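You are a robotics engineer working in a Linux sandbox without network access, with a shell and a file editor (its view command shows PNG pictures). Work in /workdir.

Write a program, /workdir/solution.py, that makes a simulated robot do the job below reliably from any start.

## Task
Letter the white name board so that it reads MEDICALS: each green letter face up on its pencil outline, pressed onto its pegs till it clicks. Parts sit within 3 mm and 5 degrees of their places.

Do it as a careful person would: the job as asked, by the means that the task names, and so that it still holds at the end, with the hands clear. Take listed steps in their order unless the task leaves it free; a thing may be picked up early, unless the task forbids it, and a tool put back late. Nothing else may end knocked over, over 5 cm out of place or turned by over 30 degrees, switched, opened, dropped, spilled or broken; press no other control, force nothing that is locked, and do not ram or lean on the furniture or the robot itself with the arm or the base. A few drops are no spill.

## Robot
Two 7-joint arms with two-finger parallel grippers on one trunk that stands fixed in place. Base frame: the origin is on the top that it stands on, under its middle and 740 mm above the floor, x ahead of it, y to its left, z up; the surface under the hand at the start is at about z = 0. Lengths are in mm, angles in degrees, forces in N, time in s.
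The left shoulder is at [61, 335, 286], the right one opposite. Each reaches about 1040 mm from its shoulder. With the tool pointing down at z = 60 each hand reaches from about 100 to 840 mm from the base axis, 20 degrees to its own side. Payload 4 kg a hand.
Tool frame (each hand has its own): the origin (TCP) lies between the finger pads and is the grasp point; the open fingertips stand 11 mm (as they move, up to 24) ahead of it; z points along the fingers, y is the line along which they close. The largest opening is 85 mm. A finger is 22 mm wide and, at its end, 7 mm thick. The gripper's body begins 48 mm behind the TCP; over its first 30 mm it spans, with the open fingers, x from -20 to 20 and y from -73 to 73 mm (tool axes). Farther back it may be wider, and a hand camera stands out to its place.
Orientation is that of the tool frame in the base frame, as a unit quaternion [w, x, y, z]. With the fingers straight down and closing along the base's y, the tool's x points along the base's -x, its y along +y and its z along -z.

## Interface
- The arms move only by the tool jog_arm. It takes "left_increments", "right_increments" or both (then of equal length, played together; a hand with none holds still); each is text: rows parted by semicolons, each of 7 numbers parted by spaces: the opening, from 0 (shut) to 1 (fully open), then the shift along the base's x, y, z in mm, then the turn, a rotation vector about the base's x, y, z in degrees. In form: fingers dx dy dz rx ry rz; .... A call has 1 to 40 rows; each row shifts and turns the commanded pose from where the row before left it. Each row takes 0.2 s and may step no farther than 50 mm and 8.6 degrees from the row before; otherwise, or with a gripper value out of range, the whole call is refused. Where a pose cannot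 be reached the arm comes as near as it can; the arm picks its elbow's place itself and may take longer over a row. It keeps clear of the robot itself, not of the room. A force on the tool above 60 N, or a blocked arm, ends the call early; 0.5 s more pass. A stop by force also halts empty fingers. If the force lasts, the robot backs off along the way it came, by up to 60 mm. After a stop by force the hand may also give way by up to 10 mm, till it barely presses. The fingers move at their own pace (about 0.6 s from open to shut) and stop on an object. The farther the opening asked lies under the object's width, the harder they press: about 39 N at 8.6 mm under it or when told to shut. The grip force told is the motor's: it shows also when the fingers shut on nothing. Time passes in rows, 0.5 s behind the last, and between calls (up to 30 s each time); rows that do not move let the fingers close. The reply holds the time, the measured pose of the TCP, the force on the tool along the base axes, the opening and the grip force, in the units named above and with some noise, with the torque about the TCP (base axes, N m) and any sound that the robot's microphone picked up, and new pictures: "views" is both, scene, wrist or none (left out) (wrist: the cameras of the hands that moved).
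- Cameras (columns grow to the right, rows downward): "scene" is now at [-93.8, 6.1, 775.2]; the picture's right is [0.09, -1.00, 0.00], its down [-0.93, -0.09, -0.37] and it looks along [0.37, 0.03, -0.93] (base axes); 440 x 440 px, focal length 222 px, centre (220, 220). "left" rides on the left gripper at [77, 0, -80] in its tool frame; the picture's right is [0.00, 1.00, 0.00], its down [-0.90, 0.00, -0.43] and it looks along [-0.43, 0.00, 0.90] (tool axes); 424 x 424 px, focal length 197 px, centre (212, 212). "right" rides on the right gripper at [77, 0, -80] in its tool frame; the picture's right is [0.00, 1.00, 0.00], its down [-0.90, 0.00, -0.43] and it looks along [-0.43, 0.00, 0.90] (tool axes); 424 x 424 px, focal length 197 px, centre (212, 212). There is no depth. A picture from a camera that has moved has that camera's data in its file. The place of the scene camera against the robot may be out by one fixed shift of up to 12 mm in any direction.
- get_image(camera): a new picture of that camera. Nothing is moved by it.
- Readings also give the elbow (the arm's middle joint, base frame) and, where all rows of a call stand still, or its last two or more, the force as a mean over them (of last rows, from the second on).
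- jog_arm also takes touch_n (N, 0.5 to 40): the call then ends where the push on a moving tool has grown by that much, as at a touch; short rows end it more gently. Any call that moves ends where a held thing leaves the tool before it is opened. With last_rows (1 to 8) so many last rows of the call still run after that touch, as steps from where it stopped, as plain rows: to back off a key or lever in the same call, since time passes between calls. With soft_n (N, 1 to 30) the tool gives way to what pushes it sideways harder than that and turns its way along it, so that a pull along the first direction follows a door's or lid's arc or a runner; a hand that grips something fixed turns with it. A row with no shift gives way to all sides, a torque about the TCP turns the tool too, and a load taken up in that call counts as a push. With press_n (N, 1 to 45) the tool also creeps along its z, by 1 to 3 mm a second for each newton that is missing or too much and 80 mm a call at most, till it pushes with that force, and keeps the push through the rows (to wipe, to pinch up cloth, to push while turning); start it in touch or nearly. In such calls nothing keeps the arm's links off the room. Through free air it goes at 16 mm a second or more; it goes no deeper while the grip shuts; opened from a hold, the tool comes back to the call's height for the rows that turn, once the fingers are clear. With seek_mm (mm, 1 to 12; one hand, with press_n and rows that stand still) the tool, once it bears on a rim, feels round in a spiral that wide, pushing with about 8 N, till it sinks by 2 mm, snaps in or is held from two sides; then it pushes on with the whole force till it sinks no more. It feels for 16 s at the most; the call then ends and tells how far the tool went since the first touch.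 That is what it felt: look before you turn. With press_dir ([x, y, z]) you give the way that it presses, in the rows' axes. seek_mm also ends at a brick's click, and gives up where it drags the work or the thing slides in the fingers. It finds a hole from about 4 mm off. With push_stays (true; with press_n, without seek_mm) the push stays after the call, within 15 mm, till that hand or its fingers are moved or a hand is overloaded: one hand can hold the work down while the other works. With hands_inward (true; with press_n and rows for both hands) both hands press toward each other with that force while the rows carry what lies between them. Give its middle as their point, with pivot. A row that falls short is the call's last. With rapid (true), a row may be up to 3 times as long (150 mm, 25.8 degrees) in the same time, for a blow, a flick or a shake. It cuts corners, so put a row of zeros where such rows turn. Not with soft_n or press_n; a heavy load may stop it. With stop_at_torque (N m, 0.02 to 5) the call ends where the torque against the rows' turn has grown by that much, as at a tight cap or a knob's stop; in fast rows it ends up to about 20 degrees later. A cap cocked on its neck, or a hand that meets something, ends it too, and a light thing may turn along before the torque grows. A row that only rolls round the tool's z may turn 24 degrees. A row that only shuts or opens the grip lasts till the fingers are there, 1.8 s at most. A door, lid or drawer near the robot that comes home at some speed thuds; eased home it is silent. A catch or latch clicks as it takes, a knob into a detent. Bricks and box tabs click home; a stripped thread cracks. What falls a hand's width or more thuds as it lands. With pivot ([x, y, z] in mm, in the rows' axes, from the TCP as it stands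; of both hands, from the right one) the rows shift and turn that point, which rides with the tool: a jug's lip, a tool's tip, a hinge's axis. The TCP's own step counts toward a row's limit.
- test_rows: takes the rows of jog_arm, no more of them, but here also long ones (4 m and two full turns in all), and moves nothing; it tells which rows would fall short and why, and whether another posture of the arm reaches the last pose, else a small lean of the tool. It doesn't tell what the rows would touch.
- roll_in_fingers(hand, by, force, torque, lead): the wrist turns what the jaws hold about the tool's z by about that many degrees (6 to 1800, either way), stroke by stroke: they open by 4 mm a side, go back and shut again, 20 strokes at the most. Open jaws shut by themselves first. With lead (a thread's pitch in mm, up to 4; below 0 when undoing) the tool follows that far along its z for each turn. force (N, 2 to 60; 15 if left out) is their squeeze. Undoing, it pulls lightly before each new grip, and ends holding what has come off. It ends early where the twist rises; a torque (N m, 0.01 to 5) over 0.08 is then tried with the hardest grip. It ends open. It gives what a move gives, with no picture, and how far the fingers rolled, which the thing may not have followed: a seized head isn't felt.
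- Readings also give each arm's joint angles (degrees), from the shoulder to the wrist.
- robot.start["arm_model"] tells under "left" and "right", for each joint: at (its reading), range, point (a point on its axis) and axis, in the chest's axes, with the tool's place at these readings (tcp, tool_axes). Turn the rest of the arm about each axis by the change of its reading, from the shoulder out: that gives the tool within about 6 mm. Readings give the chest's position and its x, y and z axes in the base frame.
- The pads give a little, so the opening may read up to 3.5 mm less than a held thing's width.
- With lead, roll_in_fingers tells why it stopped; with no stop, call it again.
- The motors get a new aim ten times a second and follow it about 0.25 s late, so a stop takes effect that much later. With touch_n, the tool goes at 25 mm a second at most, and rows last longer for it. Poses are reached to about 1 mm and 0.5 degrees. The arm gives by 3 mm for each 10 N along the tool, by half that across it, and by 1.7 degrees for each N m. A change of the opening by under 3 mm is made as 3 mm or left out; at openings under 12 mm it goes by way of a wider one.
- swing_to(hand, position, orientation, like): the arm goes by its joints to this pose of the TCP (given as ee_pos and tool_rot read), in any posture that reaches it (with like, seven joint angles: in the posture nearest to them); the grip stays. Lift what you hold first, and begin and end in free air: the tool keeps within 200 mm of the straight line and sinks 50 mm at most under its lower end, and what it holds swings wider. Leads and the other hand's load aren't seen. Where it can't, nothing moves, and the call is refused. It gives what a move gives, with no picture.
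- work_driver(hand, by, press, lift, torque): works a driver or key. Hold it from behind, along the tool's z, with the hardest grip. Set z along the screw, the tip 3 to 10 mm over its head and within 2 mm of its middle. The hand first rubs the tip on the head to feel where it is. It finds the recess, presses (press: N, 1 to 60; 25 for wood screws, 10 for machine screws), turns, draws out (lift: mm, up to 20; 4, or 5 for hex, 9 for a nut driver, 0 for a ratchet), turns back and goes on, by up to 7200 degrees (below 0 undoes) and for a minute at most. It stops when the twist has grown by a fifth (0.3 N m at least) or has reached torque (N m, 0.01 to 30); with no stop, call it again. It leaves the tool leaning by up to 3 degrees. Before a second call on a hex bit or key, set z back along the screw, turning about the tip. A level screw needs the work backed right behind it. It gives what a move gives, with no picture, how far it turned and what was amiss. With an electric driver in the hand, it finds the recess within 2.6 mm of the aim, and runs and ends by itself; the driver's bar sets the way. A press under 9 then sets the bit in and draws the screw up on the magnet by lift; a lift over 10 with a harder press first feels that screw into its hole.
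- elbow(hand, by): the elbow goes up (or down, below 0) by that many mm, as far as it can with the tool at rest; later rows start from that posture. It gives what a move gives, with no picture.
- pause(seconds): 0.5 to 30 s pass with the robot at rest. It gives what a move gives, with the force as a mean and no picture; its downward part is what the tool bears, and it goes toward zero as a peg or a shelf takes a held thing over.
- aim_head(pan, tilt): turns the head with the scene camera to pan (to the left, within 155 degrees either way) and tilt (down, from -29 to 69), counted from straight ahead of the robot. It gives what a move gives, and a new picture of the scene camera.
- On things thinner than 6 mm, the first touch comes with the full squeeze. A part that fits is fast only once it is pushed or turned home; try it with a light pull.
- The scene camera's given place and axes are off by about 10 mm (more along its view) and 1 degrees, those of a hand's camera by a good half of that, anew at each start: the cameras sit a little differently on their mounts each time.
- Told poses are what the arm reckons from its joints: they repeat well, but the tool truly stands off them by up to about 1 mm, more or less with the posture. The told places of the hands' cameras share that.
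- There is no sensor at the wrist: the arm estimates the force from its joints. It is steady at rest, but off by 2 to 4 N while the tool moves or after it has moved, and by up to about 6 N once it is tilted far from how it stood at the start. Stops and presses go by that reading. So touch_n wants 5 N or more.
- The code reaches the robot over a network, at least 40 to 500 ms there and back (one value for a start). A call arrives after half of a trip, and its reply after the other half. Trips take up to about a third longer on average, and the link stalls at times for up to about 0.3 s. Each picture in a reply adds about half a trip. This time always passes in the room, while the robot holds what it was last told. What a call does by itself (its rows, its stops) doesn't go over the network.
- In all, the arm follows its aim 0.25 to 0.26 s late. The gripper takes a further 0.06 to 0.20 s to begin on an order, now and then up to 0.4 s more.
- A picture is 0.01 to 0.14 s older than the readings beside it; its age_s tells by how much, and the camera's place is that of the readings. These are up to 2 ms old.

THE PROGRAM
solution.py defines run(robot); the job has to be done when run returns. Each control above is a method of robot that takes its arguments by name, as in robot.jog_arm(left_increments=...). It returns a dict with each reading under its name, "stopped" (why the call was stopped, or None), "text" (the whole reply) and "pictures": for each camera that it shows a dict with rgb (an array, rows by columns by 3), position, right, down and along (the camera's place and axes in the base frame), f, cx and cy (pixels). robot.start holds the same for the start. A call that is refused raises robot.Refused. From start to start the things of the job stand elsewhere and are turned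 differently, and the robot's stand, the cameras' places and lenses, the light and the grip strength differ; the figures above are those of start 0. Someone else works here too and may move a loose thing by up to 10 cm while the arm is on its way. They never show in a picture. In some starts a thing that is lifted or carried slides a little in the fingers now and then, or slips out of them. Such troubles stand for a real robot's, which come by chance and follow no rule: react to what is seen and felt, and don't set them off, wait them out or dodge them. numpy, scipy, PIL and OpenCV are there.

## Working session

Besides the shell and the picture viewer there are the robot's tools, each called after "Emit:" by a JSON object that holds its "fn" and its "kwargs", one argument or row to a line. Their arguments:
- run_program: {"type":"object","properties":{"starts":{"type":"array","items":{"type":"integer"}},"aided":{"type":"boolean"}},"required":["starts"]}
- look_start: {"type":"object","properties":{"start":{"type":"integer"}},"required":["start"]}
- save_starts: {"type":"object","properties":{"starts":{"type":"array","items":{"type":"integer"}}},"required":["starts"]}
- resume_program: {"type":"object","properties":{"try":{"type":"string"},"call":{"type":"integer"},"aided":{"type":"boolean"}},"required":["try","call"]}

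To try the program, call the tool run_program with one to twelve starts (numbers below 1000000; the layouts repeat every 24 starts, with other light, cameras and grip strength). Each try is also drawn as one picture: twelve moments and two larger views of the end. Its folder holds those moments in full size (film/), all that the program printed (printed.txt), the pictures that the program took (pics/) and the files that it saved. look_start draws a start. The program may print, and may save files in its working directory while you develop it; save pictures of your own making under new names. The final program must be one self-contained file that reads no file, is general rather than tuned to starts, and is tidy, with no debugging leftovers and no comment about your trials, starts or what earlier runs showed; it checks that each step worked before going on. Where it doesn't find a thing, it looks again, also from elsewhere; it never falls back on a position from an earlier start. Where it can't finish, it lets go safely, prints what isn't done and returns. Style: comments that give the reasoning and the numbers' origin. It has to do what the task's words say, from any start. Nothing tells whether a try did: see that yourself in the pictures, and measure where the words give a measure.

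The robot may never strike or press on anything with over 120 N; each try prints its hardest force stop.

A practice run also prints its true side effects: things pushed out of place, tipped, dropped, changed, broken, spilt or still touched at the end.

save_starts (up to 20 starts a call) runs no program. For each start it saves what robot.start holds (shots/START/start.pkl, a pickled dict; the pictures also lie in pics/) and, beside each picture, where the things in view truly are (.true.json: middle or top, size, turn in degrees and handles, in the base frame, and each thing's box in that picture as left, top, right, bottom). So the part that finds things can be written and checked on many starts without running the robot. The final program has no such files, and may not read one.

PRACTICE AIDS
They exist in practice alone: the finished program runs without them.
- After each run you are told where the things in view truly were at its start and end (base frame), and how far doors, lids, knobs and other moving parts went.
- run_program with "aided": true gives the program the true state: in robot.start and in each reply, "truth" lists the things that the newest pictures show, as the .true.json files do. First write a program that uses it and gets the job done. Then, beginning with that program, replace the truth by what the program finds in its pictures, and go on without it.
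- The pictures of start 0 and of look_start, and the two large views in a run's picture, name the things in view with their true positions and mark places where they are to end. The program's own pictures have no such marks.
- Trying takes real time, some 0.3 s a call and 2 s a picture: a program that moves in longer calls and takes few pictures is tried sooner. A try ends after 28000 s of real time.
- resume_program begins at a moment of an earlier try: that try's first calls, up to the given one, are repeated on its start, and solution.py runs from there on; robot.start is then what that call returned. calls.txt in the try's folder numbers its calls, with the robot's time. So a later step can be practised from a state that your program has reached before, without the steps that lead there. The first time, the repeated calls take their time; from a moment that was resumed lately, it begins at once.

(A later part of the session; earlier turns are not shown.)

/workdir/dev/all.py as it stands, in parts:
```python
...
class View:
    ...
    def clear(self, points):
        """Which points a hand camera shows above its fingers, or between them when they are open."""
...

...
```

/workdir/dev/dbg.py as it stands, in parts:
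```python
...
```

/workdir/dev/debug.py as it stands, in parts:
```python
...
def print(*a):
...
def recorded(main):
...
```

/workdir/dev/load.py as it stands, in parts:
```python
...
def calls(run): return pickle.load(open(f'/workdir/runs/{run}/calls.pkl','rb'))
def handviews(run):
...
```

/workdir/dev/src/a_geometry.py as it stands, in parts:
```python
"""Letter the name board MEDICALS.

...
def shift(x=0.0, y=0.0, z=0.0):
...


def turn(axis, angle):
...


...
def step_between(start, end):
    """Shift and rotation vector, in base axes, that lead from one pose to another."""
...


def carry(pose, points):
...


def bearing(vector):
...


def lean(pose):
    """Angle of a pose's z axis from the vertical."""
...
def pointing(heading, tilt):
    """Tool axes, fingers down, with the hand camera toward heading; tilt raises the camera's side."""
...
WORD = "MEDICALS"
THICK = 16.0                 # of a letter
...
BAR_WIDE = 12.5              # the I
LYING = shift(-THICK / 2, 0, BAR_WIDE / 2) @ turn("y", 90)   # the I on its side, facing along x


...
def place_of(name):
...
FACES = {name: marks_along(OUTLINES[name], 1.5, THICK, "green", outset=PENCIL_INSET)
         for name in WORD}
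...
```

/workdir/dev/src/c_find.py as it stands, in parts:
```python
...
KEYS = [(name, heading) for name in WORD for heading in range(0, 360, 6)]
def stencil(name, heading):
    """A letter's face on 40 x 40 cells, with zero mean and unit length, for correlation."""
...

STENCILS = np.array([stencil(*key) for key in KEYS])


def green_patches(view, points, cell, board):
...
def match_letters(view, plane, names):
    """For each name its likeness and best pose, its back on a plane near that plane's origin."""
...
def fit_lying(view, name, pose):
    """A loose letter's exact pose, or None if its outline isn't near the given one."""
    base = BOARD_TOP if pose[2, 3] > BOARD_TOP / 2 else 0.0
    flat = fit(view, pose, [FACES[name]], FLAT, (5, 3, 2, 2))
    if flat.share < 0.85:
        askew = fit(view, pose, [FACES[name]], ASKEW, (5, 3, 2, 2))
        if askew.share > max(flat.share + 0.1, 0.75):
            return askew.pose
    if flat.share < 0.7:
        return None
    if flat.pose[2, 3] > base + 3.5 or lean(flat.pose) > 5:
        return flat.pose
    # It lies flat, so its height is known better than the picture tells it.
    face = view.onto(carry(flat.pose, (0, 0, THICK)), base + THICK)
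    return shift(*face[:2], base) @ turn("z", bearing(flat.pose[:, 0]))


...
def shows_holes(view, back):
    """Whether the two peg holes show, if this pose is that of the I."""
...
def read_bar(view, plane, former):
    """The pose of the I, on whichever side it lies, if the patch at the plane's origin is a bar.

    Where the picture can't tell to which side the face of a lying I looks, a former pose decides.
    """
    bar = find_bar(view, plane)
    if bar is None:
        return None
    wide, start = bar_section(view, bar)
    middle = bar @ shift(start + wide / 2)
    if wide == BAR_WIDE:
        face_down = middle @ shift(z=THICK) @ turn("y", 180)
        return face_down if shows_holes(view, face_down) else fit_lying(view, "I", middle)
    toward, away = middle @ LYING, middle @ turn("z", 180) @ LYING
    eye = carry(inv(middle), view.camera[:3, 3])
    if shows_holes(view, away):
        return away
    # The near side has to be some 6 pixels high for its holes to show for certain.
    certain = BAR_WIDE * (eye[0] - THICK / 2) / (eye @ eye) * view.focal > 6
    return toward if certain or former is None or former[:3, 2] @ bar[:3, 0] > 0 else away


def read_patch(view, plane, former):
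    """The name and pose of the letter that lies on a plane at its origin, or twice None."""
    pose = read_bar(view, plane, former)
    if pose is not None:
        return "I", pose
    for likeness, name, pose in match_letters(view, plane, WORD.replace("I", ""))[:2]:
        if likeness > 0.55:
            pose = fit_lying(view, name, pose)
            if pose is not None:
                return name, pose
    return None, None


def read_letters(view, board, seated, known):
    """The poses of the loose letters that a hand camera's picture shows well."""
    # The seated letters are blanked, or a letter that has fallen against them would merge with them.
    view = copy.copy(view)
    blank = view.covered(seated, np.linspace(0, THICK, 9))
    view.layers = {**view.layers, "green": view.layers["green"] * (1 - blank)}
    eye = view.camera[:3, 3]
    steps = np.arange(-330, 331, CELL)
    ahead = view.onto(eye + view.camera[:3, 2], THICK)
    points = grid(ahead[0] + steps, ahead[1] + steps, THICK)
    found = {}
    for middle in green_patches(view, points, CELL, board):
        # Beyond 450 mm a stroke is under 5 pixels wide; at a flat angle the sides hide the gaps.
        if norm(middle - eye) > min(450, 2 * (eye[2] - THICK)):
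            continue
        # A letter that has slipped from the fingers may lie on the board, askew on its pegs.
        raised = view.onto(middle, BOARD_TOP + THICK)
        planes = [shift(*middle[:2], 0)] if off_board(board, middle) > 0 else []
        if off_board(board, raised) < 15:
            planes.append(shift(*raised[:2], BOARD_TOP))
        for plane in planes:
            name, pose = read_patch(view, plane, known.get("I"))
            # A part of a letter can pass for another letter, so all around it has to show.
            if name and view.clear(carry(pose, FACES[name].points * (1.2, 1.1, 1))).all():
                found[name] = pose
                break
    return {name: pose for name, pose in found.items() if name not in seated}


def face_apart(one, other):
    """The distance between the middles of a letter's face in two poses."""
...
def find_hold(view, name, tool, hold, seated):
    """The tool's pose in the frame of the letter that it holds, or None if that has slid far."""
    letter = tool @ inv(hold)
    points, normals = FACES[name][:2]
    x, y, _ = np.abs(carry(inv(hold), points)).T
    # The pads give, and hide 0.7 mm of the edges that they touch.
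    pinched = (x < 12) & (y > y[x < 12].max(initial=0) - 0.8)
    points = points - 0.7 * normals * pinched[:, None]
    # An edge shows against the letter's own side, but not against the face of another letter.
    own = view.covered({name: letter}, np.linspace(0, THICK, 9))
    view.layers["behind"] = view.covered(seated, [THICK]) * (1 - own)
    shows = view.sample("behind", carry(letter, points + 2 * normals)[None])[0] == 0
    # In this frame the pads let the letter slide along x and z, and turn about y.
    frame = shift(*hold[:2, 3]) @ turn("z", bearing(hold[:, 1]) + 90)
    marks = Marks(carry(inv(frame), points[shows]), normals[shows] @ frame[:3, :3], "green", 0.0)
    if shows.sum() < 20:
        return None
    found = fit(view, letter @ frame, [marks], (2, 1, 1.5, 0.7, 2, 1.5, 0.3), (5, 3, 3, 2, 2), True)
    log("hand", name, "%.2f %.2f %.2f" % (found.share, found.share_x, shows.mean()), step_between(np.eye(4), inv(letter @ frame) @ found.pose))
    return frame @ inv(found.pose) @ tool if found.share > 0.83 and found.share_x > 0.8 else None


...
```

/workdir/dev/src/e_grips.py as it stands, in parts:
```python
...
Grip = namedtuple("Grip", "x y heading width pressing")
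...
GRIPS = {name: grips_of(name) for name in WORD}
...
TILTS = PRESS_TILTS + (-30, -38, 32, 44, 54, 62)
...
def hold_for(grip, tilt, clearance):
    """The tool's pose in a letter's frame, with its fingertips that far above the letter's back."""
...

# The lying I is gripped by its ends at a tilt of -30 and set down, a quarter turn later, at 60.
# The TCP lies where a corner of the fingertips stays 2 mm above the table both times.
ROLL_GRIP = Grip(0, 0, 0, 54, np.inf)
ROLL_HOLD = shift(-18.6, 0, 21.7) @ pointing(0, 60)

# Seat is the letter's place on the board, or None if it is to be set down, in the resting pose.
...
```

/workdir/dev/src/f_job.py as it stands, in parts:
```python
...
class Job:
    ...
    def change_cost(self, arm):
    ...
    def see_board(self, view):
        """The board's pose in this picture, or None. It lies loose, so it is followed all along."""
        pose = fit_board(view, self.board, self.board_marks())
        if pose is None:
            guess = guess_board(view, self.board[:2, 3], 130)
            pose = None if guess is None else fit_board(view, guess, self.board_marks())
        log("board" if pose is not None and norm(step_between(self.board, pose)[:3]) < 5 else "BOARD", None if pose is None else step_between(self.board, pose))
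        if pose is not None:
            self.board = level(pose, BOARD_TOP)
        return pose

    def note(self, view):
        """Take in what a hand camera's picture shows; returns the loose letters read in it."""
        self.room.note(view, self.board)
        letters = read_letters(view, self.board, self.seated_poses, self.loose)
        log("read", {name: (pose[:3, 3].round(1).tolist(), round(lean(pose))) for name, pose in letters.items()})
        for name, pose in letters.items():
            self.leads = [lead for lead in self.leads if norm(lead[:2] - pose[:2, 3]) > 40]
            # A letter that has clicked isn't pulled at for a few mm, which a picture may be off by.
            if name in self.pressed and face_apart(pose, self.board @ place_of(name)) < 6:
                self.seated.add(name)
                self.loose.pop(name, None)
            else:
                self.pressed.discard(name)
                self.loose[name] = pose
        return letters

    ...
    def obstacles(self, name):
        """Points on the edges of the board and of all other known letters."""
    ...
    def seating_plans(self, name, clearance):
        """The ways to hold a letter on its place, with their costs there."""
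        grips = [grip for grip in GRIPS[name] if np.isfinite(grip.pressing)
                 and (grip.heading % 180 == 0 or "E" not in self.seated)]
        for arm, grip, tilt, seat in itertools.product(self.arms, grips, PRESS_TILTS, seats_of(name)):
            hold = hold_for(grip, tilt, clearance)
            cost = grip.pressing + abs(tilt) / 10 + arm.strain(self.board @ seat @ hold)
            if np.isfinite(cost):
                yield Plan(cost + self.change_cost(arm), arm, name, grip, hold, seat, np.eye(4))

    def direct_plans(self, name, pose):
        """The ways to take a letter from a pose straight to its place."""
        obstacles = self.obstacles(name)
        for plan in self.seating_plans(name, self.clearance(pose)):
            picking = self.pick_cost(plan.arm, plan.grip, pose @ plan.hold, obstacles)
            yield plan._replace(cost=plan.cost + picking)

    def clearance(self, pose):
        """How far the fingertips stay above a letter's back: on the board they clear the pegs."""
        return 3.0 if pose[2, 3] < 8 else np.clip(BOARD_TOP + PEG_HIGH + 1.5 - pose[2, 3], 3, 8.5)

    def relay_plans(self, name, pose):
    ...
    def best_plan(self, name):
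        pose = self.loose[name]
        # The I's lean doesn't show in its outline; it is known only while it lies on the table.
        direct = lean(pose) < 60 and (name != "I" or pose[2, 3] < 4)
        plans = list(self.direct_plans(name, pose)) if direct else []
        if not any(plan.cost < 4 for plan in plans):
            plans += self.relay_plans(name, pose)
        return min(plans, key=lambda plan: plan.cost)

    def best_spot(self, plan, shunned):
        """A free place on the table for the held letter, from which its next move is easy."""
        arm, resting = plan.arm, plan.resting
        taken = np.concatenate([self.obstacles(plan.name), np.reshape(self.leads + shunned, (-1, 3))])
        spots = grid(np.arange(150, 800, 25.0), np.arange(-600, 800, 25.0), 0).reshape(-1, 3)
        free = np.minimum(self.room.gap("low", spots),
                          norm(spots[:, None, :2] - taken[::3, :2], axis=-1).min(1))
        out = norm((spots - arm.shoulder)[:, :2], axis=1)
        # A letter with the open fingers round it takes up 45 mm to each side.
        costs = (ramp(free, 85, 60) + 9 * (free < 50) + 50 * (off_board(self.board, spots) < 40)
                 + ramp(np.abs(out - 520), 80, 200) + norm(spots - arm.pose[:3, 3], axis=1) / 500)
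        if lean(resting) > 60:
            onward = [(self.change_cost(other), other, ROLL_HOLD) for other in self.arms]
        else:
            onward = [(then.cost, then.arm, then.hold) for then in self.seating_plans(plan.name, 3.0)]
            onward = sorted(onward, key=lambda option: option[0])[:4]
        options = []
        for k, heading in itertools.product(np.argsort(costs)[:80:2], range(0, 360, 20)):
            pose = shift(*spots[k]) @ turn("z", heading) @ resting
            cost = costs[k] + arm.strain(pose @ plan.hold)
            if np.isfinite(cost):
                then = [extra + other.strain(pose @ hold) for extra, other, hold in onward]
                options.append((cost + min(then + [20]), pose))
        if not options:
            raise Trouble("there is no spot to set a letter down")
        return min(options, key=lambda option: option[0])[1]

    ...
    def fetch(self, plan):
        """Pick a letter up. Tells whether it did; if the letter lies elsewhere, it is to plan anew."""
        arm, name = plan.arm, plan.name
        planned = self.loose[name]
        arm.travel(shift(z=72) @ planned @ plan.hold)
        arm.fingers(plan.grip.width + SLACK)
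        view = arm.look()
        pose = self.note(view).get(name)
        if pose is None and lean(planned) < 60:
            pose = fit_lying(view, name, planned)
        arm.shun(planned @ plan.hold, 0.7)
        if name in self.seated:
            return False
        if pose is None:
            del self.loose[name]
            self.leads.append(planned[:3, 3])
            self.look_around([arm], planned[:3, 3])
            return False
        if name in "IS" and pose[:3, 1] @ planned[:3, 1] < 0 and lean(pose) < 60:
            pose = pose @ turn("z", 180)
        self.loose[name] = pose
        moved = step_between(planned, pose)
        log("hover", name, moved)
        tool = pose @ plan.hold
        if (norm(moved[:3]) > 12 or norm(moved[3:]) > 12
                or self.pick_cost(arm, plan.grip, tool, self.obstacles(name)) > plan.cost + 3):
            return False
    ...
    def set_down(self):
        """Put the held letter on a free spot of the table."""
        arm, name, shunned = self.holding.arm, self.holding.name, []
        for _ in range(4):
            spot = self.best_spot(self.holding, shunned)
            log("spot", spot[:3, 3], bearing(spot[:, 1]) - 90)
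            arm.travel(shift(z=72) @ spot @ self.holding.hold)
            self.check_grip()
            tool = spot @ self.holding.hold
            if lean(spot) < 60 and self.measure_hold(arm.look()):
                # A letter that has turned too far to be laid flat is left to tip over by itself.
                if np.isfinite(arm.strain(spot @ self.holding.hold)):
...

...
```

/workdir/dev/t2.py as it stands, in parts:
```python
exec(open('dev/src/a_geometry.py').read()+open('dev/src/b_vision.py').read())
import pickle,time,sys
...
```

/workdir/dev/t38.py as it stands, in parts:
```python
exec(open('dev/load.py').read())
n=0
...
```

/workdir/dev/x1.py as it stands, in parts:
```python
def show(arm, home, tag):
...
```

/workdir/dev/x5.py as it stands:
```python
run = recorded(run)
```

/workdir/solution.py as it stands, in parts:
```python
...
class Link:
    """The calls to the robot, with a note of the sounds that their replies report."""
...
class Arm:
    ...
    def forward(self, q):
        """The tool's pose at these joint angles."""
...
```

```bash
cd /workdir && python3 - <<'E'
def edit(p,pairs):
    s=open(p).read()
    for old,new in pairs:
        assert s.count(old)==1,(p,old)
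        s=s.replace(old,new)
    open(p,'w').write(s)
edit('dev/src/a_geometry.py',[
('''LYING = shift(-THICK / 2, 0, BAR_WIDE / 2) @ turn("y", 90)   # the I on its side, facing along x
''','''# The I at rest over a point: face up, on its side and facing along x, and face down.
UPRIGHT = np.eye(4)
LYING = shift(-THICK / 2, 0, BAR_WIDE / 2) @ turn("y", 90)
FACE_DOWN = shift(z=THICK) @ turn("y", 180)
RESTS = (UPRIGHT, LYING, FACE_DOWN)


def rolls_needed(pose):
    """How many quarter turns a letter is from lying face up."""
    return int((lean(pose) + 30) // 90)
''')])
edit('dev/src/c_find.py',[
('''    """A loose letter's exact pose, or None if its outline isn't near the given one."""
''','''    """How much of a loose letter's outline shows near a pose, and its exact pose if most does."""
'''),
('''            return askew.pose
    if flat.share < 0.7:
        return None
    if flat.pose[2, 3] > base + 3.5 or lean(flat.pose) > 5:
        return flat.pose
''','''            return askew.share, askew.pose
    if flat.share < 0.7:
        return flat.share, None
    if flat.pose[2, 3] > base + 3.5 or lean(flat.pose) > 5:
        return flat.share, flat.pose
'''),
('''    return shift(*face[:2], base) @ turn("z", bearing(flat.pose[:, 0]))
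''','''    return flat.share, shift(*face[:2], base) @ turn("z", bearing(flat.pose[:, 0]))
'''),
('''        face_down = middle @ shift(z=THICK) @ turn("y", 180)
        return face_down if shows_holes(view, face_down) else fit_lying(view, "I", middle)
''','''        down = middle @ FACE_DOWN
        return down if shows_holes(view, down) else fit_lying(view, "I", middle)[1]
'''),
('''    for likeness, name, pose in match_letters(view, plane, WORD.replace("I", ""))[:2]:
        if likeness > 0.55:
            pose = fit_lying(view, name, pose)
            if pose is not None:
                return name, pose
    return None, None
''','''    # With glare on it an E can look like an L, so the outlines decide among the likeliest three.
    best = (0, None, None)
    for likeness, name, pose in match_letters(view, plane, WORD.replace("I", ""))[:3]:
        share, pose = fit_lying(view, name, pose) if likeness > 0.5 else (0, None)
        if pose is not None and share > best[0]:
            best = (share, name, pose)
    return best[1:]
'''),
('''            if name and view.clear(carry(pose, FACES[name].points * (1.2, 1.1, 1))).all():
''','''            if name and view.clear(surroundings(name, pose)).all():
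'''),
('''def read_letters(''','''def surroundings(name, pose):
    """Points 5 mm outside a letter's outline, at the height of its face."""
    points, normals = FACES[name][:2]
    return carry(pose, points + 5 * normals)


def read_letters('''),
('''    return frame @ inv(found.pose) @ tool if found.share > 0.83 and found.share_x > 0.8 else None
''','''    # Less evidence will do where the letter is found as it was expected.
    needed = 0.7 if norm(step_between(letter @ frame, found.pose)) < 2 else 0.83
    return frame @ inv(found.pose) @ tool if found.share > needed and found.share_x > 0.8 else None
''')])
edit('dev/src/e_grips.py',[
('''# The lying I is gripped by its ends at a tilt of -30 and set down, a quarter turn later, at 60.
# The TCP lies where a corner of the fingertips stays 2 mm above the table both times.
ROLL_GRIP = Grip(0, 0, 0, 54, np.inf)
ROLL_HOLD = shift(-18.6, 0, 21.7) @ pointing(0, 60)
''','''def roll_hold(rolls):
    """The tool's pose in the frame of an I that is that many quarter turns from lying face up.

    It is gripped by its ends at a tilt of -30 and set down, a quarter turn later, at 60. With the
    TCP 24.85 and then 21.7 mm high, a corner of the fingertips stays 2 mm above the table.
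    """
    wide = THICK if rolls == 1 else BAR_WIDE
    return inv(RESTS[rolls]) @ shift(21.7 - wide / 2, 0, 24.85) @ pointing(0, -30)

''')])
edit('dev/src/f_job.py',[
('''            self.leads = [lead for lead in self.leads if norm(lead[:2] - pose[:2, 3]) > 40]
''','''            # What was read before at this place, or as this letter elsewhere, was wrong or has moved.
            for other, former in list(self.loose.items()):
                if other not in letters and face_apart(pose, former) < 20:
                    del self.loose[other]
            if name in self.loose:
                self.leads.append(self.loose[name][:3, 3])
            self.leads = [lead for lead in self.leads if norm(lead[:2] - pose[:2, 3]) > 40]
'''),
("hold, seat, np.eye(4))","hold, seat, UPRIGHT)"),
('''        obstacles = self.obstacles(name)
        if lean(pose) > 60:
            holds = [(ROLL_GRIP, ROLL_HOLD, np.eye(4), 0)]
            # If the fingers or the camera have no room for the roll, the lying I is moved first.
            holds += [(grip, inv(LYING) @ hold_for(grip, tilt, 3.0), LYING, 6 + abs(tilt) / 20)
                      for grip in GRIPS[name][:2] for tilt in TILTS]
        else:
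            holds = [(grip, hold_for(grip, tilt, self.clearance(pose)), np.eye(4),
''','''        obstacles, rolls = self.obstacles(name), rolls_needed(pose)
        if rolls:
            holds = [(GRIPS[name][0], roll_hold(rolls), RESTS[rolls - 1], 0)]
            # If the fingers or the camera have no room for the roll, the I is moved as it lies.
            holds += [(grip, inv(RESTS[rolls]) @ hold_for(grip, tilt, 3.0), RESTS[rolls],
                       6 + abs(tilt) / 20) for grip in GRIPS[name][:2] for tilt in TILTS]
        else:
            holds = [(grip, hold_for(grip, tilt, self.clearance(pose)), UPRIGHT,
'''),
('''direct = lean(pose) < 60 and (name''','''direct = not rolls_needed(pose) and (name'''),
('''        if lean(resting) > 60:
            onward = [(self.change_cost(other), other, ROLL_HOLD) for other in self.arms]
''','''        if rolls_needed(resting):
            hold = roll_hold(rolls_needed(resting))
            onward = [(self.change_cost(other), other, hold) for other in self.arms]
'''),
('''        if pose is None and lean(planned) < 60:
            pose = fit_lying(view, name, planned)
''','''        if pose is None and name in self.loose and not rolls_needed(planned):
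            pose = fit_lying(view, name, planned)[1]
'''),
('''        if pose is None:
            del self.loose[name]
            self.leads.append(planned[:3, 3])
''','''        if pose is None:
            self.loose.pop(name, None)
            self.leads.append(planned[:3, 3])
'''),
('''planned[:3, 1] < 0 and lean(pose) < 60:''','''planned[:3, 1] < 0 and rolls_needed(pose) != 1:'''),
('''            if lean(spot) < 60 and self.measure_hold''','''            if not rolls_needed(spot) and self.measure_hold'''),
])
E
python3 - <<'E'
exec(open('/workdir/dev/load.py').read())
print(roll_hold(1)-shift(-18.6, 0, 21.7) @ pointing(0, 60)); print(LYING@roll_hold(2))
E
cat > dev/t39.py <<'E'
# all hand views of all runs: read letters vs truth
exec(open('dev/load.py').read())
import collections
st=collections.Counter(); errs=[]
runs=[r for r in sorted(os.listdir('runs')) if os.path.exists(f'runs/{r}/calls.pkl') and r>=sys.argv[1]][int(sys.argv[2])::2]
for run in runs:
    for i,p,v,T,now in handviews(run):
        if 'name board' not in T: continue
        b=T['name board']; board=shift(*b['centre'][:2],18)@turn('z',b['yaw'])
        L={k[7:].upper():t for k,t in T.items() if k.startswith('letter')}
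        seated={n:board@place_of(n) for n,t in L.items() if norm(np.subtract(t['centre'],carry(board@place_of(n),(0,0,8))))<4}
        if any(t['centre'][2]>28 and 'letter '+n.lower() in now for n,t in L.items()): continue
        if C_open(run,i,v) if 0 else False: continue
        got=read_letters(v,board,seated,{})
        for n,pose in got.items():
            if n not in L: st['unknown']+=1; continue
            e=norm(carry(pose,(0,0,8))-L[n]['centre'])
            if e>8: st['wrong']+=1; print(run,i,n,carry(pose,(0,0,8)),L[n]['centre'],[m for m,t in L.items() if norm(carry(pose,(0,0,8))-t['centre'])<25],flush=True)
            else: st['ok']+=1; errs.append(e)
print(st,np.percentile(errs,[50,90,99]))
E
(OMP_NUM_THREADS=1 python3 dev/t39.py 018 0 > /tmp/a.txt &) ; time OMP_NUM_THREADS=1 python3 dev/t39.py 018 1; sleep 5; cat /tmp/a.txt
```

```text
[[-0. -0.  0.  0.]
 [-0.  0. -0.  0.]
 [ 0. -0.  0.  0.]
 [ 0.  0.  0.  0.]]
[[  0.5   -0.     0.87 -16.85]
 [ -0.    -1.    -0.     0.  ]
 [  0.87   0.    -0.5   21.7 ]
 [  0.     0.     0.     1.  ]]
018_start49 11 I [485.22 114.09   6.25] [449.0, -178.0, 7.0] ['A']
018_start57 7 I [502.83  40.9    6.25] [527.0, 141.0, 7.0] ['E']
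Counter({'ok': 292, 'wrong': 2}) [0.67 1.86 4.  ]
018_start56 7 L [754.25 228.26 -70.1 ] [808.0, 570.0, 8.0] []
Counter({'ok': 135, 'wrong': 1}) [0.94 1.78 2.46]
real	1m23.889s
user	1m19.813s
sys	0m1.166s
```

```bash
cd /workdir && cat > dev/ed.py <<'E'
def edit(p,pairs):
    p='/workdir/dev/src/'+p
    s=open(p).read()
    for old,new in pairs:
        assert s.count(old)==1,(p,old)
        s=s.replace(old,new)
    open(p,'w').write(s)
E
python3 - <<'E'
exec(open('/workdir/dev/ed.py').read())
edit('c_find.py',[
('''def surroundings(name, pose):
    """Points 5 mm outside a letter's outline, at the height of its face."""
    points, normals = FACES[name][:2]
    return carry(pose, points + 5 * normals)


''',''),
("view.clear(surroundings(name, pose)).all()","view.clear(carry(pose, (0, 0, THICK / 2)) + RING).all()"),
('''STENCILS = np.array([stencil(*key) for key in KEYS])
''','''STENCILS = np.array([stencil(*key) for key in KEYS])
RING = np.array([carry(turn("z", angle), (34, 0, THICK / 2)) for angle in range(0, 360, 15)])
'''),
('''            # A part of a letter can pass for another letter, so all around it has to show.
''','''            # A part of a letter can pass for another letter, so a ring round it has to show.
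'''),
('''        if askew.share > max(flat.share + 0.1, 0.75):
            return askew.share, askew.pose
    if flat.share < 0.7:
''','''        if askew.share > max(flat.share + 0.1, 0.75) and askew.pose[2, 3] > -5:
            return askew.share, askew.pose
    if flat.share < 0.7 or flat.pose[2, 3] < -10:
''')])
E
(OMP_NUM_THREADS=1 python3 dev/t39.py 013 0 > /tmp/a.txt &) ; time OMP_NUM_THREADS=1 python3 dev/t39.py 013 1; sleep 25; cat /tmp/a.txt
```

```text
Counter({'ok': 411}) [0.75 1.69 3.06]
Counter({'ok': 257}) [1.   2.28 5.95]
real	2m17.073s
user	2m12.426s
sys	0m2.288s
```

```bash
cd /workdir && OMP_NUM_THREADS=1 python3 dev/t24.py | grep -v " I \["
```

```text
   WRONG 012_start25 115 L [-9.32  0.   -0.29  0.    6.82  0.  ] [-0.8  -7.7  -1.64  7.55 -0.15  0.33] 0.78 0.84
012_start32 114 D 0.25 0.14 [0. 0. 0. 0. 0. 0.]
012_start32 117 D 0.39 0.40 [0. 0. 0. 0. 0. 0.]
013_start42 189 I 0.82 0.75 [0. 0. 0. 0. 0. 0.]
013_start42 231 L 0.70 0.44 [0. 0. 0. 0. 0. 0.]
013_start52 237 L 0.80 0.69 [0. 0. 0. 0. 0. 0.]
013_start51 193 S 0.85 0.84 [-0.51 -1.4   0.34 -0.34  0.05 -0.34]
share [0.83 0.9  0.95] share_x [0.78 0.93 0.97]
small: accepted 0.9953488372093023 err [[0.15 0.93 1.45]
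 [0.21 1.53 5.36]]
big: accepted 0.3 err [[ 0.15  1.03 15.61]
 [ 0.28  2.53  9.91]]
```

```bash
cd /workdir && cat > dev/x6.py <<'E'
class Dropper:
    def __init__(s, robot):
        s._r = robot; s.start = robot.start; s.Refused = robot.Refused; s.last = robot.start; s.left = 6
        s.rng = np.random.default_rng(int(abs(robot.start['left_ee_pos'][0]) * 10 + robot.start['pictures']['scene']['rgb'].sum()))
    def __getattr__(s, name):
        def call(**kw):
            h = kw.get('hand')
            if name == 'swing_to' and s.left and 8 < s.last[h + '_grip_width'] < 70 and s.last[h + '_finger_force'] > 8 and s.rng.random() < 0.4:
                f = min(1.0, s.rng.uniform(0.4, 1.15))
                q = np.array(s.last[h + '_joint angles']); q = q + f * (np.array(kw['like']) - q)
                P = Arm(Link(s._r), h, None).forward(q)
                try:
                    r = s._r.swing_to(hand=h, position=P[:3, 3].tolist(), like=q.tolist(), orientation=np.roll(Rotation.from_matrix(P[:3, :3]).as_quat(), 1).tolist())
                except s._r.Refused:
                    r = None
                if r is not None:
                    s.left -= 1
                    w = (r[h + '_grip_width'] + 8) / 85; d = s.rng.normal(size=2) * 5
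                    s._r.jog_arm(**{h + '_increments': ';'.join(['%.3f %.2f %.2f 0 0 0 0' % (w, *d)] * 3)})
                    r = dict(s._r.jog_arm(**{h + '_increments': ';'.join(['0 0 0 0 0 0 0'] * 4)}))
                    r['stopped'] = 'DROPPED: the held thing left the tool'
                    print('   DROP at', r[h + '_ee_pos'])
                    s.last = r
                    return r
            s.last = getattr(s._r, name)(**kw)
            return s.last
        return call
_run = recorded(run)
def run(robot): _run(Dropper(robot))
E
cat > dev/build.sh <<'E'
#!/bin/bash
cd /workdir; cat dev/src/*.py dev/debug.py dev/${1:-x5}.py > solution.py; python3 -m pyflakes solution.py 2>/dev/null | head; python3 -c "import solution"
E
sed -i 's/^run = recorded(run)$/run = recorded(run)/' dev/x5.py; sed -i "s/log(\"EXC\", traceback.format_exc() if isinstance(trouble, ValueError) else \"\")/if isinstance(trouble, ValueError): log(\"EXC\", traceback.format_exc())/" dev/src/f_job.py; dev/build.sh x6
```

```text
(no output)
```

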